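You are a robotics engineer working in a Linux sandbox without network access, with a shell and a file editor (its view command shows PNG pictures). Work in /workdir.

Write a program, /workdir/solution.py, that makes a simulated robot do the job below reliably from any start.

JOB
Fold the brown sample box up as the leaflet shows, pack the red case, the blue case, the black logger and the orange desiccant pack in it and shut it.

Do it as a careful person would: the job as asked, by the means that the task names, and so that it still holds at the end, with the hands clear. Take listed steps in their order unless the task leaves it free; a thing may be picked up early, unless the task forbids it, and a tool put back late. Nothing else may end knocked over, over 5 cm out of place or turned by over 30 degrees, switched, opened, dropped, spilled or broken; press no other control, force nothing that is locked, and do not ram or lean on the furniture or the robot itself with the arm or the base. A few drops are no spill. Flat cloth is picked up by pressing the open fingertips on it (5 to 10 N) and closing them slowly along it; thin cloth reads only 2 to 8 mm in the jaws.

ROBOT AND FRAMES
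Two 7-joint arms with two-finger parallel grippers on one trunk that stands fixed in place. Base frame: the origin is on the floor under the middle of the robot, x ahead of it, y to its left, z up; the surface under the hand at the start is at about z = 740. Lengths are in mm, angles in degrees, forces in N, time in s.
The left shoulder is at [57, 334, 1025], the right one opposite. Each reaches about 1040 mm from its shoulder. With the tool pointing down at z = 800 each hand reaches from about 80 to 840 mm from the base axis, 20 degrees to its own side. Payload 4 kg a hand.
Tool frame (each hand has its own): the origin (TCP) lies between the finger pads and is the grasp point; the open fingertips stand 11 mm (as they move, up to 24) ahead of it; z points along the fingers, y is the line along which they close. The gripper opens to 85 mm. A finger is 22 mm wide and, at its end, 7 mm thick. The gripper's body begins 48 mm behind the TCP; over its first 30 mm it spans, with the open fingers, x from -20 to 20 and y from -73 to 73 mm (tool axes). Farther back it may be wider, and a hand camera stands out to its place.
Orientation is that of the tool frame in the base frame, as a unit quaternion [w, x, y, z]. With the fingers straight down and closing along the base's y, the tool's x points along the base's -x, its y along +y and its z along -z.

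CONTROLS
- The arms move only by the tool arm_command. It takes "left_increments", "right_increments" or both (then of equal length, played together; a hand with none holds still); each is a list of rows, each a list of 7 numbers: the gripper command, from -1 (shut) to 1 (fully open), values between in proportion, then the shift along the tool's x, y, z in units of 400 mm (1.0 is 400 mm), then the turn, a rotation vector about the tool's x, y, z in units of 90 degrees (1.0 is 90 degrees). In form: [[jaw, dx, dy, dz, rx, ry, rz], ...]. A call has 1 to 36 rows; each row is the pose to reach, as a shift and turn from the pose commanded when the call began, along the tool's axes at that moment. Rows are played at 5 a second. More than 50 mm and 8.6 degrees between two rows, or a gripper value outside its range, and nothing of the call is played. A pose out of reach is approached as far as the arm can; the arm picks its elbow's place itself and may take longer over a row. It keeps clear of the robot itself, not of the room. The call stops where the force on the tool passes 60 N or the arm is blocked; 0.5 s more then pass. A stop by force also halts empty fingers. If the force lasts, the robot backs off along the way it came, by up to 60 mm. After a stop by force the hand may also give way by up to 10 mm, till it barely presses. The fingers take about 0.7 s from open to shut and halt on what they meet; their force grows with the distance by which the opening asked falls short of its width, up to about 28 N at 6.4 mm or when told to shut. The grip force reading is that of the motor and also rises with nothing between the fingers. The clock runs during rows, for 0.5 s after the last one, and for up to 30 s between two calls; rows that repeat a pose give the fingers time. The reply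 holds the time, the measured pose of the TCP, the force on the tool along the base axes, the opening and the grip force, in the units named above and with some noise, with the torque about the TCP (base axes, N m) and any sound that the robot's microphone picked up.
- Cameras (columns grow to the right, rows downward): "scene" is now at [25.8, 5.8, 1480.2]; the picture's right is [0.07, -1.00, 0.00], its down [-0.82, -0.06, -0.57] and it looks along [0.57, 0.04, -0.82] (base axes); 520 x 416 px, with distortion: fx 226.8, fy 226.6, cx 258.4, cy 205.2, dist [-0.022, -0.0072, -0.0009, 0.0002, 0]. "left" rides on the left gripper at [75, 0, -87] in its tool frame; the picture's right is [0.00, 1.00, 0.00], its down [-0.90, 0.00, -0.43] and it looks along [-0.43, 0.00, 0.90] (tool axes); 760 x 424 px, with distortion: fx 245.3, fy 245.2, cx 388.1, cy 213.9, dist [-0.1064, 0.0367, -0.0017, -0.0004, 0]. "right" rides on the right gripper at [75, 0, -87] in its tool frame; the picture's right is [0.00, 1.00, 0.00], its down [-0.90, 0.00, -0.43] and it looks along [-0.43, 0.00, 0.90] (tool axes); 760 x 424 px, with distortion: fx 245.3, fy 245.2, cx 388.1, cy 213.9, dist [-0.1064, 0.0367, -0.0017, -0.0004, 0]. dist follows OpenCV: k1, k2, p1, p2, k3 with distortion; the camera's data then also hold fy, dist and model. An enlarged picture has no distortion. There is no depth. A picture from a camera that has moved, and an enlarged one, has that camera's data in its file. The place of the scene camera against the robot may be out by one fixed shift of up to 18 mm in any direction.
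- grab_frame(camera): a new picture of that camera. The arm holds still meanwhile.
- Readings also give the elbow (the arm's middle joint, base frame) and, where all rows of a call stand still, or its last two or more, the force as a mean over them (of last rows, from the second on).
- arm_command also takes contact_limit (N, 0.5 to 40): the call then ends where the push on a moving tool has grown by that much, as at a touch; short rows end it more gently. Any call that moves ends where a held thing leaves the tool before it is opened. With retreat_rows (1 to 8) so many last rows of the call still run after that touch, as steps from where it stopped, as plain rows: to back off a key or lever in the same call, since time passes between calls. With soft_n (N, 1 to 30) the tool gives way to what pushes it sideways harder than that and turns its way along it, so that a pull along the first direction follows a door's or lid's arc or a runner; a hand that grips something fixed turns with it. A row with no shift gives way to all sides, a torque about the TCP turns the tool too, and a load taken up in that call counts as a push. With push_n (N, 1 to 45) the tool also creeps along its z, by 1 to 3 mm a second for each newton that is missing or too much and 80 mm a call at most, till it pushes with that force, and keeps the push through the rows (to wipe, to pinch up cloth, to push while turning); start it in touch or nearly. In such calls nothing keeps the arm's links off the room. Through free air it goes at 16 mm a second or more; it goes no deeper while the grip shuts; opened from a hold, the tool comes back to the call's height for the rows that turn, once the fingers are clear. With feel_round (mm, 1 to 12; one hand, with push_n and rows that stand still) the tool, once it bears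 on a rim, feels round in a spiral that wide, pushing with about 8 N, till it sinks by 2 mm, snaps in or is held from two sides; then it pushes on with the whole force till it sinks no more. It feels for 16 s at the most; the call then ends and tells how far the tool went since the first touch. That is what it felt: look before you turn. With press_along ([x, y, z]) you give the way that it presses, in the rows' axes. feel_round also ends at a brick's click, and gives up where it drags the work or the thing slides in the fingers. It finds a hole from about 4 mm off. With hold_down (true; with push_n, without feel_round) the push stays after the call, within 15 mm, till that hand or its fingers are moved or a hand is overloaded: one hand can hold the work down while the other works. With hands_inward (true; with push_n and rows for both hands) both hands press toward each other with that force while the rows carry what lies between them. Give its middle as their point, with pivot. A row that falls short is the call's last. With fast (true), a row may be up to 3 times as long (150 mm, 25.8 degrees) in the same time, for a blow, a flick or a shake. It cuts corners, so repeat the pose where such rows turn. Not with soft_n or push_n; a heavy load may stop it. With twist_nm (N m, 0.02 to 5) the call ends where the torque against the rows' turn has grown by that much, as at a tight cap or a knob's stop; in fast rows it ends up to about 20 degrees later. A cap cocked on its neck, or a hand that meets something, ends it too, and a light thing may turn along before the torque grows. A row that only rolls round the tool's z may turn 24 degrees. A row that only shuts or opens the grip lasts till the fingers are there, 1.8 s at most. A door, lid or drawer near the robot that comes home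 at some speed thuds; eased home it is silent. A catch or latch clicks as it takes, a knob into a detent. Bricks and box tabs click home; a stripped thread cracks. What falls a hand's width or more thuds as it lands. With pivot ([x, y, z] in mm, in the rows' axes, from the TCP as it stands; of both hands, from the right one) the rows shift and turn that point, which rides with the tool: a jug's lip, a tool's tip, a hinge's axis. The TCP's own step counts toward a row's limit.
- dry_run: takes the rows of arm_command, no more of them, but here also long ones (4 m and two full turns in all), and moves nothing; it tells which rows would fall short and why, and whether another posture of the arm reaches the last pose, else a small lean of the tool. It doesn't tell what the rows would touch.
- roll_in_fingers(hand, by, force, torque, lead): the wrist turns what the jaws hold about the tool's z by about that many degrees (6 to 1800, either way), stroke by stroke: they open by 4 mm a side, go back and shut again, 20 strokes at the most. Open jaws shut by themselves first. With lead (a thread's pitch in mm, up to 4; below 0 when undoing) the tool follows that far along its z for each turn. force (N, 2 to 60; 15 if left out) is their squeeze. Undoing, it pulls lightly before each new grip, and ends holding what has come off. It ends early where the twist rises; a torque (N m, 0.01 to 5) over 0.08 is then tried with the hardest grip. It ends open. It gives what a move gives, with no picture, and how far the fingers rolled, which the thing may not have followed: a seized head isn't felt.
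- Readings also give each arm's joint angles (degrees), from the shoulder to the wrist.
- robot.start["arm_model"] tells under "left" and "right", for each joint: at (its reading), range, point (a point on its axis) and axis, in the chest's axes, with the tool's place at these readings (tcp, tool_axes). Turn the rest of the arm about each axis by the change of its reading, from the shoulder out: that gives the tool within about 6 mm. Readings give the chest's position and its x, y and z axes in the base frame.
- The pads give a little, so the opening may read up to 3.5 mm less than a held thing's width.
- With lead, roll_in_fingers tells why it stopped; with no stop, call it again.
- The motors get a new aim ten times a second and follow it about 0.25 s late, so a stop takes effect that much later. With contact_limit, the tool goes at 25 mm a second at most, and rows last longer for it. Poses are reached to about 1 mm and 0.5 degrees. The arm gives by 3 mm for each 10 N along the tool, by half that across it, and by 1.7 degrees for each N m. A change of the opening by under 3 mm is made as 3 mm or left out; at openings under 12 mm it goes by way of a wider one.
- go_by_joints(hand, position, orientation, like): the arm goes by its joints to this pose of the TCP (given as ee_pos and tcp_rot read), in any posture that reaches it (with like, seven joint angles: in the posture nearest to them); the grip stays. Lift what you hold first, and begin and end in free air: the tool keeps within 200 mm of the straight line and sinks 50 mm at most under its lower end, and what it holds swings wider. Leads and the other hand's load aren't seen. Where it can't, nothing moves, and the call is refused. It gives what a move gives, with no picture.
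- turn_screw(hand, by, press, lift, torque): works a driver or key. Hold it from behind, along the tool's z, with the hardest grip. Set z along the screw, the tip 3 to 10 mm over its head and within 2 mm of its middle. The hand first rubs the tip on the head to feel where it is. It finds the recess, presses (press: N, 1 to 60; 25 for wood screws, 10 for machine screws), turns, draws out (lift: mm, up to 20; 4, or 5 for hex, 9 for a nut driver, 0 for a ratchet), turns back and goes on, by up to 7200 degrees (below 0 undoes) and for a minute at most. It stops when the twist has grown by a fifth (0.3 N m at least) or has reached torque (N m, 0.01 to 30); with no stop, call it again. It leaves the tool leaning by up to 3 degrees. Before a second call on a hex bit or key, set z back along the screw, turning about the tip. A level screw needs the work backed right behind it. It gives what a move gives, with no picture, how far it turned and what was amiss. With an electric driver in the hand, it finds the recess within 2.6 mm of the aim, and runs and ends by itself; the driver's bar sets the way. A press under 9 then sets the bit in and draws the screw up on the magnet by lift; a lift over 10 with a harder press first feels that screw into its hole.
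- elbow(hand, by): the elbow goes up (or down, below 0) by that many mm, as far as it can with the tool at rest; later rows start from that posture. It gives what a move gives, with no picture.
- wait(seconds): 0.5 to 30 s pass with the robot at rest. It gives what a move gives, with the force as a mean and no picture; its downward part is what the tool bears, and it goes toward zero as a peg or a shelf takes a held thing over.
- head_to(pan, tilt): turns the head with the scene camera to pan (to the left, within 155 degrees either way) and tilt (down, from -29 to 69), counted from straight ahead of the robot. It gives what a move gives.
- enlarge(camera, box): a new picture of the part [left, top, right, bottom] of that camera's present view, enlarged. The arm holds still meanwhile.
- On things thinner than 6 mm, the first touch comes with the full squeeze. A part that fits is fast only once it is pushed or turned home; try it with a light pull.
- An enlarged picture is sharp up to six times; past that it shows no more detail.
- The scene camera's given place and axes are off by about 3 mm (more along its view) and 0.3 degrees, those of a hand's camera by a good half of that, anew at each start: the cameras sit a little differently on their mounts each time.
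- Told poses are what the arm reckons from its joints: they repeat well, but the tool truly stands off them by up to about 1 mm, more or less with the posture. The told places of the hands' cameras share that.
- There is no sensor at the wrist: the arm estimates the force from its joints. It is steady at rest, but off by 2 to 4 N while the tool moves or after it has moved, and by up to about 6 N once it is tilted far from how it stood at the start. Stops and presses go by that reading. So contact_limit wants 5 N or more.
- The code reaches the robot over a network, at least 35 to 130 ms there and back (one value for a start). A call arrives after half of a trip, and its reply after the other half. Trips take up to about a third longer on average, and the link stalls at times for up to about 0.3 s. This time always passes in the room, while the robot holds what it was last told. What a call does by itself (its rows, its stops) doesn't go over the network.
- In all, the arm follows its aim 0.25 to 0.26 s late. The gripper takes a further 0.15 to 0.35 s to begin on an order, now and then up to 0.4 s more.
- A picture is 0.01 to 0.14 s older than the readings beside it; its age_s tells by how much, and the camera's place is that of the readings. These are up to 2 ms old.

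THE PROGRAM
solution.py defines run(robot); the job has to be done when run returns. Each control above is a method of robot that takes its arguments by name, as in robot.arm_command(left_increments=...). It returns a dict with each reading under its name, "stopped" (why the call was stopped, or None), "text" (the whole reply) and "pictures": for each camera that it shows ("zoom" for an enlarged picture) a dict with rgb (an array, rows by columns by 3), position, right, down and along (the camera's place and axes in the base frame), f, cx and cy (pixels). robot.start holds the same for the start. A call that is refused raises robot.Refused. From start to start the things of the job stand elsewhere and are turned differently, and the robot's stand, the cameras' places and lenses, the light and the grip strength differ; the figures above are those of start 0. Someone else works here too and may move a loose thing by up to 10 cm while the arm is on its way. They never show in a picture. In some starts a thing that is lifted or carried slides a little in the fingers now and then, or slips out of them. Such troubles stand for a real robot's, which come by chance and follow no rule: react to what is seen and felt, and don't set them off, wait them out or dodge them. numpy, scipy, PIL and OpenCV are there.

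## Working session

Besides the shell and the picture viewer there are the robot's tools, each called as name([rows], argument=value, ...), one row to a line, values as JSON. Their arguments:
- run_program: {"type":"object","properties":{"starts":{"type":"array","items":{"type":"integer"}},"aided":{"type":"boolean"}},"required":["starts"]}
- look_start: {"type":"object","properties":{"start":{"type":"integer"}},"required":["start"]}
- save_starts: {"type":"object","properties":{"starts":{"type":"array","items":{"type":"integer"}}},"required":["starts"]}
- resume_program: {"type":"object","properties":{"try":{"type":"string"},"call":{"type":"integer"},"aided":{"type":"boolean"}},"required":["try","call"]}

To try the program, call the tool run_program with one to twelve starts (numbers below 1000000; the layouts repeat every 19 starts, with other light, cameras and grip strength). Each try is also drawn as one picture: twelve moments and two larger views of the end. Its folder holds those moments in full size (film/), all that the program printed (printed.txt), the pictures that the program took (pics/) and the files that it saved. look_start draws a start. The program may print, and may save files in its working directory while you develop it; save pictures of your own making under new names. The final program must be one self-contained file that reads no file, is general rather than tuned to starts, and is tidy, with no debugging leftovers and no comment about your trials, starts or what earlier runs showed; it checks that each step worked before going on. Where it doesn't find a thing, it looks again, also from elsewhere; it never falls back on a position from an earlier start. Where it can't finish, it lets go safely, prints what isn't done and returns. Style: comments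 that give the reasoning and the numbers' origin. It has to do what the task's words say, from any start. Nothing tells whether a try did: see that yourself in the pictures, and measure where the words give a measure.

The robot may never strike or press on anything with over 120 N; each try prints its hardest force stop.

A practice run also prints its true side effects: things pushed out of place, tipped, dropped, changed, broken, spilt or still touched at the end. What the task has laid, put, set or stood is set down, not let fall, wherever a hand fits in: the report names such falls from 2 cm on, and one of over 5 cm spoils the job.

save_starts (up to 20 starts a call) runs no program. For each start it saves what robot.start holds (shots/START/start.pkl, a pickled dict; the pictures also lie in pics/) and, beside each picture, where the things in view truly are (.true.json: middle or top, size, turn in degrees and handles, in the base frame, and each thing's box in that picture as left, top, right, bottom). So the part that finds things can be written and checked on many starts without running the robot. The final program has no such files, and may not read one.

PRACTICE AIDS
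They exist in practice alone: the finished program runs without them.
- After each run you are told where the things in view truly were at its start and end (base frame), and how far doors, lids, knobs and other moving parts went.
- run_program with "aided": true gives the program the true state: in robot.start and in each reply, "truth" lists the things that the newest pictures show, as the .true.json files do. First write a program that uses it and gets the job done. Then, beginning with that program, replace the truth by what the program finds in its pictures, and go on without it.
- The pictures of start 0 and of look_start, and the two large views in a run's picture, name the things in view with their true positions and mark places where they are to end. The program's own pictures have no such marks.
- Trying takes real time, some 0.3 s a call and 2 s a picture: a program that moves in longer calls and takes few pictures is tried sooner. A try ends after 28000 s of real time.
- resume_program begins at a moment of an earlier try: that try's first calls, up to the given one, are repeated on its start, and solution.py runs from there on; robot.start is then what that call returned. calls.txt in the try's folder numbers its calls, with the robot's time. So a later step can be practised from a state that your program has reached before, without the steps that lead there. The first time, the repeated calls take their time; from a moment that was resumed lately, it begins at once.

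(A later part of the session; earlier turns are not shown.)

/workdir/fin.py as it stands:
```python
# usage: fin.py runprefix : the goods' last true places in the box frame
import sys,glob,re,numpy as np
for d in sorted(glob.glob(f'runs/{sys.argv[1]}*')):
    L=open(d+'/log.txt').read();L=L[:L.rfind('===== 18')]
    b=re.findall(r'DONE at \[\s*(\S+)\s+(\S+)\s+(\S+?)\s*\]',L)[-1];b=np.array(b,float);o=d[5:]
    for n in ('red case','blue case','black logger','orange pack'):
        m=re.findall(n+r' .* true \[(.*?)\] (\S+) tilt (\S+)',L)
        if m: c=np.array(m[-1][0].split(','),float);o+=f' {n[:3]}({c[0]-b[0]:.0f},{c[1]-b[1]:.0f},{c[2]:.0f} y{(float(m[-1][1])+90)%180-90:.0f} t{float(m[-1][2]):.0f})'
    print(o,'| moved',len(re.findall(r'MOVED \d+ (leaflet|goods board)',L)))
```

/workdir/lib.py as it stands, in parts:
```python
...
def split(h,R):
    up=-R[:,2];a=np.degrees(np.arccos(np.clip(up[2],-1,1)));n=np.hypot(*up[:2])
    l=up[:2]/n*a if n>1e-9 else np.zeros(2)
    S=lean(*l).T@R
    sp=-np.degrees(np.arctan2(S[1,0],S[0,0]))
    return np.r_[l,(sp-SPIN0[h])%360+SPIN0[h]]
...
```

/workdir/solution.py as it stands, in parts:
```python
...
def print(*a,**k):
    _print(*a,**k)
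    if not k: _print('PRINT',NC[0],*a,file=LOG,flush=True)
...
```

```bash
cd /workdir && python3 fin.py 085; grep -h -E "FIND thing .* \[.*true" runs/085_start1907/log.txt | awk 'NR%2' | head -24 | cut -c1-150; grep -n -B14 "PRINT.*missed" runs/085_start1907/log.txt | cut -c1-170; grep -h MOVED runs/085*/log.txt | cut -c1-160
```

```text
085_start1905 red(38,-32,752 y2 t0) blu(37,27,752 y2 t0) bla(-42,-32,751 y1 t0) ora(-42,25,752 y2 t0) | moved 0
085_start1907 red(38,-30,752 y2 t0) blu(37,30,752 y1 t0) bla(-39,-32,751 y1 t0) ora(-41,26,752 y1 t0) | moved 0
085_start1915 red(34,27,752 y1 t0) blu(34,-33,752 y1 t0) bla(-42,26,751 y1 t0) ora(-42,-31,752 y1 t0) | moved 0
366 FIND thing red case [580.5 129.5  94.   42.   19. ] true [574.0, 129.0, 755.0] -86.0 tilt 0
370 FIND thing black logger [720.6 131.6  93.   34.   17. ] true [718.0, 132.0, 754.0] -87.0 tilt 0
377 FIND thing red case [576.  128.5  94.   42.   19. ] true [574.0, 129.0, 755.0] -86.0 tilt 0
402 FIND thing red case [ 494.  -149.3    1.    42.    19. ] true [494.0, -148.0, 752.0] -179.0 tilt 0
417 FIND thing blue case [648.6 130.   87.   42.   19. ] true [646.0, 131.0, 755.0] -93.0 tilt 0
445 FIND thing blue case [493.7 -90.8   1.   42.   19. ] true [493.0, -90.0, 752.0] -179.0 tilt 0
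458 FIND thing black logger [721.1 131.6  93.   34.   17. ] true [718.0, 132.0, 754.0] -87.0 tilt 0
487 FIND thing black logger [ 417.4 -149.8    1.    34.    17. ] true [417.0, -149.0, 751.0] -179.0 tilt 0
501 FIND thing orange pack [793.1 133.6  89.   40.   18. ] true [790.0, 134.0, 755.0] -91.0 tilt 0
526 FIND thing orange pack [734.6 129.1  86.   40.   18. ] true [732.0, 130.0, 755.0] -94.0 tilt 0
550 FIND thing orange pack [706.5 130.4  86.   40.   18. ] true [704.0, 131.0, 755.0] -94.0 tilt 0
578 FIND thing orange pack [415.  -91.7   1.   40.   18. ] true [415.0, -91.0, 752.0] -179.0 tilt 0
593 FIND thing red case [ 494.  -152.3    2.    42.    19. ] true [494.0, -151.0, 752.0] -178.0 tilt 0
621 FIND thing red case [ 494.6 -148.     1.    42.    19. ] true [494.0, -147.0, 752.0] -178.0 tilt 0
637 FIND thing blue case [493.2 -87.3   1.   42.   19. ] true [493.0, -87.0, 752.0] -179.0 tilt 0
654 FIND thing black logger [ 417.4 -149.8    1.    34.    17. ] true [417.0, -149.0, 751.0] -179.0 tilt 0
669 FIND thing orange pack [415.  -91.7   1.   40.   18. ] true [415.0, -91.0, 752.0] -179.0 tilt 0
418-501 FIND thing orange pack [793.1 133.6  89.   40.   18. ] true [790.0, 134.0, 755.0] -91.0 tilt 0
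419-502 go:809<hover:1487 L[-47.3 457.6 286.1] e[0.2 0.3 0.1] F[ 2.6  3.  -2. ] w54/0 | bw=33 fbe=84 fw=94 flap=52 nbe=84 nw=95
420-503 go:809<hover:1488 L[256.  268.9 125.9] e[ 0.2  0.4 -0.1] F[ 1.1  1.1 -0.6] w54/0 | ffe=90 fs=89 fw=94 flap=52 nw=95 wt=92
421-505 go:809<locate:1434 L[-47.5 457.8 286. ] e[-0.1  0.3  0. ] F[ 1.1 -0.8 -1. ] w54/0 | bw=33 fbe=84 fw=94 flap=52 nbe=84 nw=95
422-506 FIND thing orange pack [793.1 133.1  89.   40.   18. ] true [790.0, 134.0, 755.0] -91.0 tilt 0
423-507 go:809<hover:1487 L[-47.3 457.7 286. ] e[0.1 0.2 0. ] F[ 1.2 -0.9 -0.9] w54/0 | bw=33 fbe=84 fw=94 flap=52 nbe=84 nw=95
424-508 go:809<hover:1488 L[256.5 268.9 126.1] e[0.8 0.7 0.1] F[ 0.7  1.8 -3.1] w54/0 | ffe=90 fs=89 fw=94 flap=52 nw=95 wt=92
425-   MOVED 509 orange pack [790.0, 134.0, 755.0] -91.0 -> [732.0, 130.0, 755.0] -94.0 0
426-509 go:809<take:1497 L[344.  243.5  37.2] e[1.2 0.6 1.3] F[ 2.2  0.7 -0.3] w75/0 | ffe=90 fs=89 fw=94 flap=52 nw=95
427-510 settle:637<go:812 L[342.4 242.7  34.2] e[-0.4 -0.2 -1.7] F[1.  0.7 0.1] w75/0 | ffe=90 fs=89 fw=94 flap=52 nw=95
428-511 settle:637<go:812 L[342.4 242.7  36.2] e[-0.4 -0.2  0.3] F[ 0.3  0.6 -0.8] w75/0 | ffe=90 fs=89 fw=94 flap=52 nw=95
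429-512 take:1498<bring_near:1546 L[342.8 243.1   7.4] e[0.  0.2 0.5] F[ 1.4 -0.5  0.8] w75/0 | ffe=90 fs=89 fw=94 flap=52 nw=95
430-513 take:1502<bring_near:1546 L[342.7 243.1   7.4] e[-0.1  0.2  0.5] F[ 1.5 -0.2  0.8] w48/0 | ffe=90 fs=89 fw=94 flap=52 nw=95
431-514 take:1504<bring_near:1546 L[342.7 243.1   7.4] e[-0.1  0.2  0.5] F[ 1.4 -0.2  0.9] w75/0 | ffe=90 fs=89 fw=94 flap=52 nw=95
432:PRINT 514 packing the orange pack: the jaws missed the orange pack
   MOVED 657 red case [522.0, -103.0, 752.0] -178.0 -> [522.0, -108.0, 752.0] -178.0 0
   MOVED 657 blue case [520.0, -44.0, 752.0] -178.0 -> [520.0, -48.0, 752.0] -178.0 0
   MOVED 657 black logger [442.0, -104.0, 751.0] -179.0 -> [442.0, -108.0, 751.0] -179.0 0
   MOVED 657 orange pack [442.0, -46.0, 752.0] -178.0 -> [442.0, -51.0, 752.0] -179.0 0
   MOVED 387 red case [574.0, 129.0, 755.0] -86.0 -> [576.0, 129.0, 755.0] -86.0 0
   MOVED 430 blue case [646.0, 131.0, 755.0] -93.0 -> [648.0, 130.0, 755.0] -93.0 0
   MOVED 438 red case [494.0, -148.0, 752.0] -179.0 -> [494.0, -151.0, 752.0] -178.0 0
   MOVED 470 black logger [718.0, 132.0, 754.0] -87.0 -> [721.0, 133.0, 755.0] -86.0 0
   MOVED 509 orange pack [790.0, 134.0, 755.0] -91.0 -> [732.0, 130.0, 755.0] -94.0 0
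   MOVED 563 orange pack [704.0, 131.0, 755.0] -94.0 -> [706.0, 131.0, 755.0] -94.0 0
   MOVED 613 blue case [493.0, -90.0, 752.0] -179.0 -> [493.0, -87.0, 752.0] -179.0 0
   MOVED 701 red case [494.0, -148.0, 752.0] -179.0 -> [493.0, -152.0, 752.0] -180.0 0
   MOVED 701 blue case [494.0, -88.0, 752.0] 180.0 -> [493.0, -92.0, 752.0] 179.0 0
   MOVED 701 black logger [417.0, -149.0, 751.0] -180.0 -> [416.0, -153.0, 751.0] -180.0 0
   MOVED 701 orange pack [416.0, -91.0, 752.0] -180.0 -> [415.0, -95.0, 752.0] -180.0 0
   MOVED 506 blue case [369.0, -204.0, 752.0] 1.0 -> [369.0, -207.0, 752.0] 1.0 0
   MOVED 605 red case [370.0, -146.0, 752.0] 0.0 -> [370.0, -149.0, 752.0] 0.0 0
   MOVED 605 blue case [369.0, -207.0, 752.0] 0.0 -> [369.0, -209.0, 752.0] 0.0 0
   MOVED 605 black logger [294.0, -146.0, 751.0] 0.0 -> [294.0, -149.0, 751.0] 0.0 0
   MOVED 605 orange pack [292.0, -203.0, 752.0] 0.0 -> [292.0, -207.0, 752.0] 0.0 0
```

```bash
cd /workdir && cp -r src src_086 && cat src/[a-h]_*.py > solution.py && python3 -c "
s=open('solution.py').read();compile(s,'s','exec');print(len(s.split('\n')),max(map(len,s.split('\n'))))" && cp solution.py final_086.py
```

```text
1685 112
```

run_program(starts=[1916,1917,1918,1919,1920,1921,1922,1923,1924,1925,1927,1928])

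```text
start 1916: the program ran to its end; ended at 1001 s after 574 calls; force stops 0; side effects: none; picture: runs/086_start1916/film.png
truly, at the start (base frame, mm): brown sample box middle [501.0, -171.0, 741.0], turned 179.0 degrees; red case middle [456.0, 88.0, 755.0], turned -88.0 degrees; brown sample box inside top [501.0, -173.0, 743.0], turned 179.0 degrees; blue case middle [528.0, 87.0, 755.0], turned -95.0 degrees; black logger middle [600.0, 86.0, 754.0], turned -89.0 degrees; orange desiccant pack middle [672.0, 85.0, 755.0], turned -93.0 degrees; brown sample box back wall middle [499.0, -277.0, 741.0], turned to -0.0 degrees (shut 90.0, open 0.0); manifold y valve middle [632.0, 379.0, 785.0], turned 90.0 degrees; brown sample box right side middle [385.0, -169.0, 741.0], turned to 0.0 degrees (shut 90.0, open 0.0); brown sample box left side middle [617.0, -174.0, 741.0], turned to 0.0 degrees (shut 90.0, open 0.0); brown sample box right back ear middle [383.0, -274.0, 741.0], turned to 0.0 degrees (shut 90.0, open 0.0); brown sample box left back ear middle [614.0, -279.0, 741.0], turned to 0.0 degrees (shut 90.0, open 0.0); goods board middle [564.0, 86.0, 743.0], turned -91.0 degrees; brown sample box front wall middle [503.0, -65.0, 741.0], turned to -0.0 degrees (shut 90.0, open 0.0); brown sample box lid middle [497.0, -377.0, 741.0], turned to 0.0 degrees (shut 90.0, open 0.0); leaflet middle [778.0, -212.0, 873.0], turned -91.0 degrees
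truly, at the end (base frame, mm): brown sample box middle [411.0, -147.0, 741.0], turned -180.0 degrees; brown sample box wall top middle [411.0, -69.0, 789.0], turned to 92.4 degrees (shut 90.0, open 0.0); brown sample box back wall middle [411.0, -230.0, 766.0], turned to 87.4 degrees (shut 90.0, open 0.0); brown sample box front wall middle [411.0, -65.0, 766.0], turned to 89.4 degrees (shut 90.0, open 0.0); brown sample box lid flap middle [411.0, -77.0, 771.0], turned to 87.3 degrees (shut 90.0, open 0.0); brown sample box inner wall middle [411.0, -73.0, 766.0], turned to 86.8 degrees (shut 90.0, open 0.0); brown sample box right back ear middle [347.0, -226.0, 766.0], turned to 89.4 degrees (shut 90.0, open 0.0); brown sample box right front ear middle [349.0, -69.0, 766.0], turned to 89.6 degrees (shut 90.0, open 0.0); goods board middle [564.0, 86.0, 743.0], turned -91.0 degrees; brown sample box lid middle [411.0, -154.0, 790.0], turned to 92.2 degrees (shut 90.0, open 0.0); brown sample box left lid wing middle [497.0, -151.0, 772.0], turned to 95.0 degrees (shut 90.0, open 0.0); brown sample box right lid wing middle [326.0, -151.0, 772.0], turned to 96.2 degrees (shut 90.0, open 0.0); brown sample box left side middle [503.0, -147.0, 766.0], turned to 89.5 degrees (shut 90.0, open 0.0); brown sample box right side middle [320.0, -147.0, 766.0], turned to 89.5 degrees (shut 90.0, open 0.0); manifold y valve middle [632.0, 379.0, 785.0], turned 90.0 degrees; leaflet middle [778.0, -212.0, 873.0], turned -91.0 degrees
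truly, parts that move: brown sample box back wall turns from 90 (shut) to 0 (open) degrees: -0 at the start, -1.8 to 90.5 on the way, 87.4 at the end; brown sample box right side turns from 90 (shut) to 0 (open) degrees: 0 at the start, 0 to 151.6 on the way, 89.5 at the end; brown sample box left side turns from 90 (shut) to 0 (open) degrees: 0 at the start, 0 to 146.8 on the way, 89.5 at the end; brown sample box right back ear turns from 90 (shut) to 0 (open) degrees: 0 at the start, -47.6 to 140.3 on the way, 89.4 at the end; brown sample box left back ear turns from 90 (shut) to 0 (open) degrees: 0 at the start, -27.9 to 146.8 on the way, 89.4 at the end; brown sample box front wall turns from 90 (shut) to 0 (open) degrees: -0 at the start, -0.2 to 90.6 on the way, 89.4 at the end; brown sample box lid turns from 90 (shut) to 0 (open) degrees: 0 at the start, -0.3 to 92.2 on the way, 92.2 at the end; brown sample box right lid wing turns from 90 (shut) to 0 (open) degrees: 0 at the start, 0 to 161.4 on the way, 96.2 at the end
packing the blue case: the fingers landed on something by the blue case
The box is folded, packed and shut.

start 1917: the program ran to its end; ended at 900 s after 495 calls; force stops 0; side effects: none; picture: runs/086_start1917/film.png
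truly, at the start (base frame, mm): brown sample box middle [381.0, -165.0, 741.0], turned -169.0 degrees; red case middle [271.0, 186.0, 755.0], turned -80.0 degrees; brown sample box inside top [381.0, -166.0, 743.0], turned -169.0 degrees; blue case middle [342.0, 195.0, 755.0], turned -87.0 degrees; black logger middle [414.0, 203.0, 754.0], turned -81.0 degrees; orange desiccant pack middle [485.0, 212.0, 755.0], turned -85.0 degrees; manifold y valve middle [532.0, 429.0, 785.0], turned 90.0 degrees; manifold y valve middle [632.0, 429.0, 785.0], turned 90.0 degrees; manifold y valve middle [532.0, 501.0, 785.0], turned 90.0 degrees; brown sample box front wall middle [361.0, -61.0, 741.0], turned to -0.0 degrees (shut 90.0, open 0.0); brown sample box wall top middle [356.0, -34.0, 741.0], turned to -0.0 degrees (shut 90.0, open 0.0); goods board middle [378.0, 199.0, 743.0], turned -83.0 degrees; manifold y valve middle [632.0, 501.0, 785.0], turned 90.0 degrees; brown sample box inner wall middle [351.0, -7.0, 741.0], turned to 0.0 degrees (shut 90.0, open 0.0); valve board middle [585.0, 465.0, 751.0], turned -90.0 degrees; brown sample box left front ear middle [474.0, -37.0, 741.0], turned to -0.0 degrees (shut 90.0, open 0.0)
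truly, at the end (base frame, mm): brown sample box middle [395.0, -150.0, 741.0], turned 180.0 degrees; goods board middle [378.0, 199.0, 743.0], turned -83.0 degrees; brown sample box wall top middle [396.0, -72.0, 789.0], turned to 91.9 degrees (shut 90.0, open 0.0); brown sample box back wall middle [395.0, -233.0, 766.0], turned to 87.4 degrees (shut 90.0, open 0.0); brown sample box front wall middle [396.0, -68.0, 766.0], turned to 89.4 degrees (shut 90.0, open 0.0); brown sample box inner wall middle [396.0, -75.0, 766.0], turned to 87.3 degrees (shut 90.0, open 0.0); brown sample box lid flap middle [396.0, -80.0, 768.0], turned to 86.2 degrees (shut 90.0, open 0.0); brown sample box right back ear middle [330.0, -228.0, 766.0], turned to 89.4 degrees (shut 90.0, open 0.0); brown sample box right front ear middle [333.0, -72.0, 766.0], turned to 89.6 degrees (shut 90.0, open 0.0); brown sample box lid middle [395.0, -157.0, 788.0], turned to 93.4 degrees (shut 90.0, open 0.0); brown sample box left lid wing middle [481.0, -155.0, 770.0], turned to 94.9 degrees (shut 90.0, open 0.0); brown sample box right lid wing middle [310.0, -154.0, 770.0], turned to 94.3 degrees (shut 90.0, open 0.0); brown sample box left side middle [487.0, -150.0, 766.0], turned to 89.6 degrees (shut 90.0, open 0.0); brown sample box right side middle [304.0, -150.0, 766.0], turned to 89.6 degrees (shut 90.0, open 0.0); leaflet middle [669.0, -165.0, 873.0], turned -86.0 degrees; manifold y valve middle [532.0, 429.0, 785.0], turned 90.0 degrees
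truly, parts that move: brown sample box front wall turns from 90 (shut) to 0 (open) degrees: -0 at the start, -0.2 to 90.6 on the way, 89.4 at the end; brown sample box wall top turns from 90 (shut) to 0 (open) degrees: -0 at the start, -3.3 to 94.9 on the way, 91.9 at the end; brown sample box inner wall turns from 90 (shut) to 0 (open) degrees: 0 at the start, 0 to 128.3 on the way, 87.3 at the end; brown sample box left front ear turns from 90 (shut) to 0 (open) degrees: -0 at the start, -48.9 to 146.6 on the way, 89.6 at the end; brown sample box right front ear turns from 90 (shut) to 0 (open) degrees: -0 at the start, -57.1 to 144.4 on the way, 89.6 at the end; brown sample box left side turns from 90 (shut) to 0 (open) degrees: 0 at the start, 0 to 152 on the way, 89.6 at the end; brown sample box right side turns from 90 (shut) to 0 (open) degrees: 0 at the start, 0 to 154.2 on the way, 89.6 at the end; brown sample box lid flap turns from 90 (shut) to 0 (open) degrees: 0 at the start, -2 to 100.1 on the way, 86.2 at the end
The box is folded, packed and shut.

start 1918: the program ran to its end; ended at 901 s after 510 calls; force stops 0; side effects: none; picture: runs/086_start1918/film.png
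truly, at the start (base frame, mm): brown sample box middle [479.0, -130.0, 741.0], turned 176.0 degrees; red case middle [416.0, 157.0, 755.0], turned -92.0 degrees; brown sample box inside top [479.0, -132.0, 743.0], turned 176.0 degrees; blue case middle [487.0, 151.0, 755.0], turned -99.0 degrees; black logger middle [559.0, 144.0, 754.0], turned -93.0 degrees; orange desiccant pack middle [631.0, 138.0, 755.0], turned -97.0 degrees; goods board middle [523.0, 148.0, 743.0], turned -95.0 degrees; brown sample box back wall middle [471.0, -236.0, 741.0], turned to -0.0 degrees (shut 90.0, open 0.0); manifold y valve middle [582.0, 429.0, 785.0], turned 90.0 degrees; brown sample box left back ear middle [586.0, -244.0, 741.0], turned to 0.0 degrees (shut 90.0, open 0.0); brown sample box left side middle [594.0, -139.0, 741.0], turned to 0.0 degrees (shut 90.0, open 0.0); brown sample box inner wall middle [491.0, 29.0, 741.0], turned to 0.0 degrees (shut 90.0, open 0.0); brown sample box lid middle [463.0, -336.0, 741.0], turned to 0.0 degrees (shut 90.0, open 0.0); brown sample box right back ear middle [356.0, -226.0, 741.0], turned to 0.0 degrees (shut 90.0, open 0.0); brown sample box left lid wing middle [568.0, -347.0, 741.0], turned to 0.0 degrees (shut 90.0, open 0.0); brown sample box right side middle [363.0, -122.0, 741.0], turned to 0.0 degrees (shut 90.0, open 0.0)
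truly, at the end (base frame, mm): brown sample box middle [438.0, -130.0, 741.0], turned 179.0 degrees; goods board middle [523.0, 148.0, 743.0], turned -95.0 degrees; brown sample box wall top middle [440.0, -52.0, 789.0], turned to 91.6 degrees (shut 90.0, open 0.0); brown sample box back wall middle [437.0, -213.0, 766.0], turned to 87.4 degrees (shut 90.0, open 0.0); brown sample box front wall middle [440.0, -48.0, 766.0], turned to 89.4 degrees (shut 90.0, open 0.0); brown sample box right back ear middle [372.0, -207.0, 766.0], turned to 89.4 degrees (shut 90.0, open 0.0); brown sample box inner wall middle [439.0, -55.0, 766.0], turned to 87.6 degrees (shut 90.0, open 0.0); brown sample box lid flap middle [439.0, -60.0, 768.0], turned to 86.5 degrees (shut 90.0, open 0.0); brown sample box right front ear middle [377.0, -51.0, 766.0], turned to 89.6 degrees (shut 90.0, open 0.0); brown sample box lid middle [438.0, -137.0, 789.0], turned to 93.1 degrees (shut 90.0, open 0.0); brown sample box left lid wing middle [524.0, -136.0, 770.0], turned to 94.9 degrees (shut 90.0, open 0.0); brown sample box right lid wing middle [353.0, -133.0, 770.0], turned to 94.5 degrees (shut 90.0, open 0.0); brown sample box left side middle [530.0, -132.0, 766.0], turned to 89.4 degrees (shut 90.0, open 0.0); brown sample box right side middle [347.0, -129.0, 766.0], turned to 89.5 degrees (shut 90.0, open 0.0); manifold y valve middle [582.0, 429.0, 785.0], turned 90.0 degrees; leaflet middle [774.0, -179.0, 873.0], turned -94.0 degrees
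truly, parts that move: brown sample box back wall turns from 90 (shut) to 0 (open) degrees: -0 at the start, -1.5 to 90.5 on the way, 87.4 at the end; brown sample box left back ear turns from 90 (shut) to 0 (open) degrees: 0 at the start, -27.9 to 144.9 on the way, 89.4 at the end; brown sample box left side turns from 90 (shut) to 0 (open) degrees: 0 at the start, 0 to 146.5 on the way, 89.4 at the end; brown sample box inner wall turns from 90 (shut) to 0 (open) degrees: 0 at the start, 0 to 126.6 on the way, 87.6 at the end; brown sample box lid turns from 90 (shut) to 0 (open) degrees: 0 at the start, -1 to 93.1 on the way, 93.1 at the end; brown sample box right back ear turns from 90 (shut) to 0 (open) degrees: 0 at the start, -60.2 to 143 on the way, 89.4 at the end; brown sample box left lid wing turns from 90 (shut) to 0 (open) degrees: 0 at the start, 0 to 160.5 on the way, 94.9 at the end; brown sample box right side turns from 90 (shut) to 0 (open) degrees: 0 at the start, 0 to 155.2 on the way, 89.5 at the end
The box is folded, packed and shut.

start 1919: the program ran to its end; ended at 887 s after 493 calls; force stops 0; side effects: none; picture: runs/086_start1919/film.png
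truly, at the start (base frame, mm): brown sample box middle [483.0, -78.0, 741.0], turned 161.0 degrees; red case middle [706.0, 182.0, 755.0], turned 55.0 degrees; brown sample box inside top [482.0, -80.0, 743.0], turned 161.0 degrees; blue case middle [649.0, 226.0, 755.0], turned 48.0 degrees; black logger middle [593.0, 270.0, 754.0], turned 54.0 degrees; orange desiccant pack middle [536.0, 314.0, 755.0], turned 50.0 degrees; goods board middle [621.0, 248.0, 743.0], turned 52.0 degrees; brown sample box left side middle [592.0, -116.0, 741.0], turned to 0.0 degrees (shut 90.0, open 0.0); leaflet middle [735.0, -175.0, 873.0], turned -96.0 degrees; brown sample box back wall middle [448.0, -178.0, 741.0], turned to -0.0 degrees (shut 90.0, open 0.0); brown sample box left back ear middle [557.0, -216.0, 741.0], turned to 0.0 degrees (shut 90.0, open 0.0); manifold y valve middle [632.0, 479.0, 785.0], turned 90.0 degrees; brown sample box front wall middle [518.0, 22.0, 741.0], turned to -0.0 degrees (shut 90.0, open 0.0); brown sample box left front ear middle [627.0, -15.0, 741.0], turned to -0.0 degrees (shut 90.0, open 0.0); brown sample box wall top middle [527.0, 48.0, 741.0], turned to -0.0 degrees (shut 90.0, open 0.0); brown sample box right side middle [374.0, -40.0, 741.0], turned to 0.0 degrees (shut 90.0, open 0.0)
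truly, at the end (base frame, mm): brown sample box middle [429.0, -139.0, 741.0], turned 178.0 degrees; brown sample box wall top middle [431.0, -61.0, 789.0], turned to 92.5 degrees (shut 90.0, open 0.0); brown sample box back wall middle [426.0, -222.0, 766.0], turned to 87.4 degrees (shut 90.0, open 0.0); brown sample box front wall middle [431.0, -58.0, 766.0], turned to 89.4 degrees (shut 90.0, open 0.0); brown sample box lid flap middle [431.0, -69.0, 771.0], turned to 87.2 degrees (shut 90.0, open 0.0); brown sample box inner wall middle [431.0, -65.0, 766.0], turned to 86.6 degrees (shut 90.0, open 0.0); brown sample box right back ear middle [361.0, -216.0, 766.0], turned to 89.4 degrees (shut 90.0, open 0.0); brown sample box right front ear middle [369.0, -59.0, 766.0], turned to 89.6 degrees (shut 90.0, open 0.0); brown sample box lid middle [428.0, -146.0, 790.0], turned to 92.3 degrees (shut 90.0, open 0.0); brown sample box left lid wing middle [514.0, -146.0, 772.0], turned to 94.9 degrees (shut 90.0, open 0.0); brown sample box right lid wing middle [343.0, -140.0, 772.0], turned to 95.2 degrees (shut 90.0, open 0.0); goods board middle [621.0, 248.0, 743.0], turned 52.0 degrees; brown sample box left side middle [520.0, -142.0, 766.0], turned to 89.5 degrees (shut 90.0, open 0.0); brown sample box right side middle [337.0, -136.0, 766.0], turned to 89.5 degrees (shut 90.0, open 0.0); leaflet middle [735.0, -175.0, 873.0], turned -96.0 degrees; manifold y valve middle [632.0, 479.0, 785.0], turned 90.0 degrees
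truly, parts that move: brown sample box left side turns from 90 (shut) to 0 (open) degrees: 0 at the start, 0 to 146.6 on the way, 89.5 at the end; brown sample box back wall turns from 90 (shut) to 0 (open) degrees: -0 at the start, -1.8 to 90.5 on the way, 87.4 at the end; brown sample box left back ear turns from 90 (shut) to 0 (open) degrees: 0 at the start, -27.9 to 144.9 on the way, 89.4 at the end; brown sample box front wall turns from 90 (shut) to 0 (open) degrees: -0 at the start, -0.2 to 90.6 on the way, 89.4 at the end; brown sample box left front ear turns from 90 (shut) to 0 (open) degrees: -0 at the start, -27.9 to 145 on the way, 89.6 at the end; brown sample box wall top turns from 90 (shut) to 0 (open) degrees: -0 at the start, -3.3 to 95 on the way, 92.5 at the end; brown sample box right side turns from 90 (shut) to 0 (open) degrees: 0 at the start, 0 to 154.5 on the way, 89.5 at the end; brown sample box inner wall turns from 90 (shut) to 0 (open) degrees: 0 at the start, 0 to 123.6 on the way, 86.6 at the end
The box is folded, packed and shut.

start 1920: the program ran to its end; ended at 960 s after 529 calls; force stops 0; side effects: none; picture: runs/086_start1920/film.png
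truly, at the start (base frame, mm): brown sample box middle [504.0, -158.0, 741.0], turned -179.0 degrees; red case middle [476.0, 166.0, 755.0], turned -88.0 degrees; brown sample box inside top [504.0, -159.0, 743.0], turned -179.0 degrees; blue case middle [548.0, 165.0, 755.0], turned -95.0 degrees; black logger middle [620.0, 164.0, 754.0], turned -89.0 degrees; orange desiccant pack middle [692.0, 163.0, 755.0], turned -93.0 degrees; brown sample box back wall middle [506.0, -263.0, 741.0], turned to -0.0 degrees (shut 90.0, open 0.0); brown sample box left side middle [619.0, -155.0, 741.0], turned to 0.0 degrees (shut 90.0, open 0.0); brown sample box right side middle [388.0, -161.0, 741.0], turned to 0.0 degrees (shut 90.0, open 0.0); brown sample box left back ear middle [622.0, -260.0, 741.0], turned to 0.0 degrees (shut 90.0, open 0.0); brown sample box right back ear middle [391.0, -266.0, 741.0], turned to 0.0 degrees (shut 90.0, open 0.0); brown sample box front wall middle [501.0, -52.0, 741.0], turned to -0.0 degrees (shut 90.0, open 0.0); brown sample box wall top middle [500.0, -25.0, 741.0], turned to -0.0 degrees (shut 90.0, open 0.0); brown sample box lid middle [509.0, -364.0, 741.0], turned to 0.0 degrees (shut 90.0, open 0.0); leaflet middle [776.0, -190.0, 873.0], turned -101.0 degrees; brown sample box left front ear middle [616.0, -47.0, 741.0], turned to -0.0 degrees (shut 90.0, open 0.0)
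truly, at the end (base frame, mm): brown sample box middle [437.0, -127.0, 741.0], turned 179.0 degrees; brown sample box wall top middle [438.0, -48.0, 789.0], turned to 92.5 degrees (shut 90.0, open 0.0); brown sample box back wall middle [437.0, -209.0, 766.0], turned to 87.4 degrees (shut 90.0, open 0.0); brown sample box front wall middle [438.0, -45.0, 766.0], turned to 89.4 degrees (shut 90.0, open 0.0); brown sample box inner wall middle [438.0, -52.0, 766.0], turned to 86.6 degrees (shut 90.0, open 0.0); brown sample box right back ear middle [372.0, -204.0, 766.0], turned to 89.4 degrees (shut 90.0, open 0.0); brown sample box lid flap middle [438.0, -56.0, 769.0], turned to 86.6 degrees (shut 90.0, open 0.0); brown sample box right front ear middle [376.0, -48.0, 766.0], turned to 89.6 degrees (shut 90.0, open 0.0); goods board middle [584.0, 165.0, 743.0], turned -91.0 degrees; brown sample box lid middle [437.0, -134.0, 789.0], turned to 93.0 degrees (shut 90.0, open 0.0); brown sample box left lid wing middle [522.0, -131.0, 771.0], turned to 95.9 degrees (shut 90.0, open 0.0); brown sample box right lid wing middle [351.0, -130.0, 771.0], turned to 93.7 degrees (shut 90.0, open 0.0); brown sample box left side middle [529.0, -127.0, 766.0], turned to 89.5 degrees (shut 90.0, open 0.0); brown sample box right side middle [346.0, -126.0, 766.0], turned to 89.5 degrees (shut 90.0, open 0.0); manifold y valve middle [632.0, 429.0, 785.0], turned 90.0 degrees; leaflet middle [776.0, -190.0, 873.0], turned -101.0 degrees
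truly, parts that move: brown sample box back wall turns from 90 (shut) to 0 (open) degrees: -0 at the start, -2.2 to 90.5 on the way, 87.4 at the end; brown sample box left side turns from 90 (shut) to 0 (open) degrees: 0 at the start, 0 to 146.7 on the way, 89.5 at the end; brown sample box right side turns from 90 (shut) to 0 (open) degrees: 0 at the start, 0 to 150.6 on the way, 89.5 at the end; brown sample box left back ear turns from 90 (shut) to 0 (open) degrees: 0 at the start, -27.9 to 144.3 on the way, 89.4 at the end; brown sample box right back ear turns from 90 (shut) to 0 (open) degrees: 0 at the start, -44.1 to 142.9 on the way, 89.4 at the end; brown sample box front wall turns from 90 (shut) to 0 (open) degrees: -0 at the start, -0.2 to 90.7 on the way, 89.4 at the end; brown sample box wall top turns from 90 (shut) to 0 (open) degrees: -0 at the start, -3.1 to 95.1 on the way, 92.5 at the end; brown sample box lid turns from 90 (shut) to 0 (open) degrees: 0 at the start, -0.2 to 93 on the way, 93 at the end
packing the blue case: the fingers landed on something by the blue case
The box is folded, packed and shut.

start 1921: the program ran to its end; ended at 951 s after 526 calls; force stops 0; side effects: none; picture: runs/086_start1921/film.png
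truly, at the start (base frame, mm): brown sample box middle [461.0, -154.0, 741.0], turned 148.0 degrees; red case middle [422.0, 135.0, 755.0], turned -79.0 degrees; brown sample box inside top [460.0, -156.0, 743.0], turned 148.0 degrees; blue case middle [494.0, 145.0, 755.0], turned -86.0 degrees; black logger middle [565.0, 155.0, 754.0], turned -80.0 degrees; orange desiccant pack middle [636.0, 165.0, 755.0], turned -84.0 degrees; goods board middle [529.0, 150.0, 743.0], turned -82.0 degrees; manifold y valve middle [582.0, 429.0, 785.0], turned 90.0 degrees; brown sample box left side middle [559.0, -216.0, 741.0], turned to 0.0 degrees (shut 90.0, open 0.0); brown sample box left back ear middle [503.0, -305.0, 741.0], turned to 0.0 degrees (shut 90.0, open 0.0); brown sample box back wall middle [405.0, -244.0, 741.0], turned to -0.0 degrees (shut 90.0, open 0.0); brown sample box right front ear middle [420.0, -2.0, 741.0], turned to -0.0 degrees (shut 90.0, open 0.0); manifold y valve middle [682.0, 429.0, 785.0], turned 90.0 degrees; brown sample box inner wall middle [546.0, -19.0, 741.0], turned to -0.0 degrees (shut 90.0, open 0.0); brown sample box left front ear middle [616.0, -125.0, 741.0], turned to -0.0 degrees (shut 90.0, open 0.0); brown sample box front wall middle [517.0, -65.0, 741.0], turned to -0.0 degrees (shut 90.0, open 0.0)
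truly, at the end (base frame, mm): brown sample box middle [426.0, -133.0, 741.0], turned 180.0 degrees; brown sample box wall top middle [426.0, -55.0, 789.0], turned to 92.5 degrees (shut 90.0, open 0.0); goods board middle [529.0, 150.0, 743.0], turned -82.0 degrees; brown sample box back wall middle [425.0, -216.0, 766.0], turned to 87.4 degrees (shut 90.0, open 0.0); brown sample box front wall middle [426.0, -51.0, 766.0], turned to 89.4 degrees (shut 90.0, open 0.0); brown sample box inner wall middle [426.0, -59.0, 766.0], turned to 86.7 degrees (shut 90.0, open 0.0); brown sample box right back ear middle [361.0, -212.0, 766.0], turned to 89.4 degrees (shut 90.0, open 0.0); brown sample box lid flap middle [426.0, -63.0, 768.0], turned to 86.4 degrees (shut 90.0, open 0.0); brown sample box right front ear middle [363.0, -55.0, 766.0], turned to 89.6 degrees (shut 90.0, open 0.0); brown sample box lid middle [425.0, -140.0, 789.0], turned to 93.2 degrees (shut 90.0, open 0.0); brown sample box left lid wing middle [511.0, -138.0, 770.0], turned to 94.7 degrees (shut 90.0, open 0.0); brown sample box right lid wing middle [340.0, -137.0, 770.0], turned to 94.4 degrees (shut 90.0, open 0.0); brown sample box left side middle [517.0, -133.0, 766.0], turned to 89.5 degrees (shut 90.0, open 0.0); brown sample box right side middle [334.0, -133.0, 766.0], turned to 89.7 degrees (shut 90.0, open 0.0); manifold y valve middle [582.0, 429.0, 785.0], turned 90.0 degrees; leaflet middle [785.0, -160.0, 873.0], turned -94.0 degrees
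truly, parts that move: brown sample box left side turns from 90 (shut) to 0 (open) degrees: 0 at the start, 0 to 146.6 on the way, 89.5 at the end; brown sample box left back ear turns from 90 (shut) to 0 (open) degrees: 0 at the start, -27.9 to 146.2 on the way, 89.4 at the end; brown sample box back wall turns from 90 (shut) to 0 (open) degrees: -0 at the start, -1.8 to 90.5 on the way, 87.4 at the end; brown sample box right front ear turns from 90 (shut) to 0 (open) degrees: -0 at the start, -66.5 to 144.2 on the way, 89.6 at the end; brown sample box inner wall turns from 90 (shut) to 0 (open) degrees: -0 at the start, -0 to 127 on the way, 86.7 at the end; brown sample box left front ear turns from 90 (shut) to 0 (open) degrees: -0 at the start, -27.9 to 148.2 on the way, 89.6 at the end; brown sample box front wall turns from 90 (shut) to 0 (open) degrees: -0 at the start, -0.2 to 90.6 on the way, 89.4 at the end; brown sample box left lid wing turns from 90 (shut) to 0 (open) degrees: 0 at the start, 0 to 160.3 on the way, 94.7 at the end
The box is folded, packed and shut.

start 1922: the program ran to its end; ended at 900 s after 481 calls; force stops 0; side effects: none; picture: runs/086_start1922/film.png
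truly, at the start (base frame, mm): brown sample box middle [432.0, -142.0, 741.0], turned -156.0 degrees; red case middle [633.0, 176.0, 755.0], turned 100.0 degrees; brown sample box inside top [433.0, -144.0, 743.0], turned -156.0 degrees; blue case middle [562.0, 167.0, 755.0], turned 93.0 degrees; black logger middle [490.0, 157.0, 754.0], turned 99.0 degrees; orange desiccant pack middle [419.0, 148.0, 755.0], turned 95.0 degrees; manifold y valve middle [582.0, 429.0, 785.0], turned 90.0 degrees; brown sample box back wall middle [476.0, -238.0, 741.0], turned to -0.0 degrees (shut 90.0, open 0.0); brown sample box left back ear middle [581.0, -190.0, 741.0], turned to 0.0 degrees (shut 90.0, open 0.0); goods board middle [526.0, 162.0, 743.0], turned 97.0 degrees; brown sample box lid middle [518.0, -330.0, 741.0], turned to 0.0 degrees (shut 90.0, open 0.0); brown sample box left side middle [538.0, -94.0, 741.0], turned to 0.0 degrees (shut 90.0, open 0.0); brown sample box left lid wing middle [615.0, -289.0, 741.0], turned to 0.0 degrees (shut 90.0, open 0.0); leaflet middle [741.0, -207.0, 873.0], turned -86.0 degrees; manifold y valve middle [682.0, 429.0, 785.0], turned 90.0 degrees; brown sample box right back ear middle [371.0, -286.0, 741.0], turned to 0.0 degrees (shut 90.0, open 0.0)
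truly, at the end (base frame, mm): brown sample box middle [424.0, -132.0, 741.0], turned 179.0 degrees; brown sample box wall top middle [425.0, -53.0, 789.0], turned to 92.5 degrees (shut 90.0, open 0.0); goods board middle [526.0, 162.0, 743.0], turned 97.0 degrees; brown sample box back wall middle [423.0, -215.0, 766.0], turned to 87.4 degrees (shut 90.0, open 0.0); brown sample box front wall middle [425.0, -50.0, 766.0], turned to 89.4 degrees (shut 90.0, open 0.0); brown sample box inner wall middle [425.0, -57.0, 766.0], turned to 86.7 degrees (shut 90.0, open 0.0); brown sample box lid flap middle [425.0, -62.0, 769.0], turned to 86.7 degrees (shut 90.0, open 0.0); brown sample box right front ear middle [363.0, -53.0, 766.0], turned to 89.6 degrees (shut 90.0, open 0.0); brown sample box lid middle [424.0, -139.0, 789.0], turned to 92.9 degrees (shut 90.0, open 0.0); brown sample box left lid wing middle [510.0, -137.0, 771.0], turned to 93.8 degrees (shut 90.0, open 0.0); brown sample box right lid wing middle [339.0, -135.0, 771.0], turned to 94.8 degrees (shut 90.0, open 0.0); brown sample box left side middle [516.0, -133.0, 766.0], turned to 89.5 degrees (shut 90.0, open 0.0); brown sample box right side middle [333.0, -131.0, 766.0], turned to 89.5 degrees (shut 90.0, open 0.0); leaflet middle [741.0, -207.0, 873.0], turned -86.0 degrees; manifold y valve middle [582.0, 429.0, 785.0], turned 90.0 degrees; manifold y valve middle [682.0, 429.0, 785.0], turned 90.0 degrees
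truly, parts that move: brown sample box back wall turns from 90 (shut) to 0 (open) degrees: -0 at the start, -2.1 to 90.5 on the way, 87.4 at the end; brown sample box left back ear turns from 90 (shut) to 0 (open) degrees: 0 at the start, -27.6 to 144.3 on the way, 89.4 at the end; brown sample box lid turns from 90 (shut) to 0 (open) degrees: 0 at the start, -0.2 to 92.9 on the way, 92.9 at the end; brown sample box left side turns from 90 (shut) to 0 (open) degrees: 0 at the start, 0 to 146.1 on the way, 89.5 at the end; brown sample box left lid wing turns from 90 (shut) to 0 (open) degrees: 0 at the start, 0 to 158.9 on the way, 93.8 at the end; brown sample box right back ear turns from 90 (shut) to 0 (open) degrees: 0 at the start, -54.4 to 142.1 on the way, 89.4 at the end; brown sample box right side turns from 90 (shut) to 0 (open) degrees: 0 at the start, 0 to 153.5 on the way, 89.5 at the end; brown sample box right lid wing turns from 90 (shut) to 0 (open) degrees: 0 at the start, 0 to 160.7 on the way, 94.8 at the end
The box is folded, packed and shut.

start 1923: the program ran to its end; ended at 936 s after 511 calls; force stops 0; side effects: none; picture: runs/086_start1923/film.png
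truly, at the start (base frame, mm): brown sample box middle [470.0, -160.0, 741.0], turned -156.0 degrees; red case middle [733.0, 135.0, 755.0], turned 82.0 degrees; brown sample box inside top [470.0, -162.0, 743.0], turned -156.0 degrees; blue case middle [662.0, 148.0, 755.0], turned 75.0 degrees; black logger middle [592.0, 162.0, 754.0], turned 81.0 degrees; orange desiccant pack middle [521.0, 176.0, 755.0], turned 77.0 degrees; brown sample box left side middle [575.0, -113.0, 741.0], turned to 0.0 degrees (shut 90.0, open 0.0); brown sample box back wall middle [513.0, -257.0, 741.0], turned to -0.0 degrees (shut 90.0, open 0.0); brown sample box left back ear middle [618.0, -210.0, 741.0], turned to 0.0 degrees (shut 90.0, open 0.0); goods board middle [627.0, 155.0, 743.0], turned 79.0 degrees; brown sample box front wall middle [427.0, -64.0, 741.0], turned to -0.0 degrees (shut 90.0, open 0.0); brown sample box left front ear middle [532.0, -15.0, 741.0], turned to -0.0 degrees (shut 90.0, open 0.0); brown sample box right side middle [364.0, -207.0, 741.0], turned to 0.0 degrees (shut 90.0, open 0.0); brown sample box wall top middle [416.0, -39.0, 741.0], turned to -0.0 degrees (shut 90.0, open 0.0); brown sample box right back ear middle [407.0, -303.0, 741.0], turned to 0.0 degrees (shut 90.0, open 0.0); brown sample box lid middle [553.0, -349.0, 741.0], turned to 0.0 degrees (shut 90.0, open 0.0)
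truly, at the end (base frame, mm): brown sample box middle [430.0, -134.0, 741.0], turned -179.0 degrees; brown sample box wall top middle [429.0, -55.0, 789.0], turned to 92.5 degrees (shut 90.0, open 0.0); brown sample box back wall middle [432.0, -216.0, 766.0], turned to 87.3 degrees (shut 90.0, open 0.0); brown sample box front wall middle [429.0, -52.0, 766.0], turned to 89.4 degrees (shut 90.0, open 0.0); brown sample box lid flap middle [429.0, -63.0, 772.0], turned to 87.7 degrees (shut 90.0, open 0.0); brown sample box inner wall middle [429.0, -59.0, 766.0], turned to 86.7 degrees (shut 90.0, open 0.0); brown sample box right front ear middle [367.0, -56.0, 766.0], turned to 89.6 degrees (shut 90.0, open 0.0); brown sample box lid middle [430.0, -141.0, 791.0], turned to 91.8 degrees (shut 90.0, open 0.0); goods board middle [627.0, 155.0, 743.0], turned 79.0 degrees; brown sample box left lid wing middle [516.0, -136.0, 772.0], turned to 93.1 degrees (shut 90.0, open 0.0); brown sample box right lid wing middle [344.0, -139.0, 772.0], turned to 93.3 degrees (shut 90.0, open 0.0); brown sample box left side middle [522.0, -132.0, 766.0], turned to 89.5 degrees (shut 90.0, open 0.0); brown sample box right side middle [339.0, -135.0, 766.0], turned to 89.5 degrees (shut 90.0, open 0.0); manifold y valve middle [632.0, 429.0, 785.0], turned 90.0 degrees
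truly, parts that move: brown sample box left side turns from 90 (shut) to 0 (open) degrees: 0 at the start, 0 to 146.6 on the way, 89.5 at the end; brown sample box back wall turns from 90 (shut) to 0 (open) degrees: -0 at the start, -1.5 to 90.5 on the way, 87.3 at the end; brown sample box left back ear turns from 90 (shut) to 0 (open) degrees: 0 at the start, -27.9 to 145.7 on the way, 89.4 at the end; brown sample box front wall turns from 90 (shut) to 0 (open) degrees: -0 at the start, -0.2 to 90.6 on the way, 89.4 at the end; brown sample box left front ear turns from 90 (shut) to 0 (open) degrees: -0 at the start, -27.9 to 145.1 on the way, 89.6 at the end; brown sample box right side turns from 90 (shut) to 0 (open) degrees: 0 at the start, 0 to 154.9 on the way, 89.5 at the end; brown sample box wall top turns from 90 (shut) to 0 (open) degrees: -0 at the start, -3.1 to 95 on the way, 92.5 at the end; brown sample box right back ear turns from 90 (shut) to 0 (open) degrees: 0 at the start, -59.3 to 142.3 on the way, 89.4 at the end
The box is folded, packed and shut.

start 1924: the program ran to its end; ended at 960 s after 525 calls; force stops 0; side effects: none; picture: runs/086_start1924/film.png
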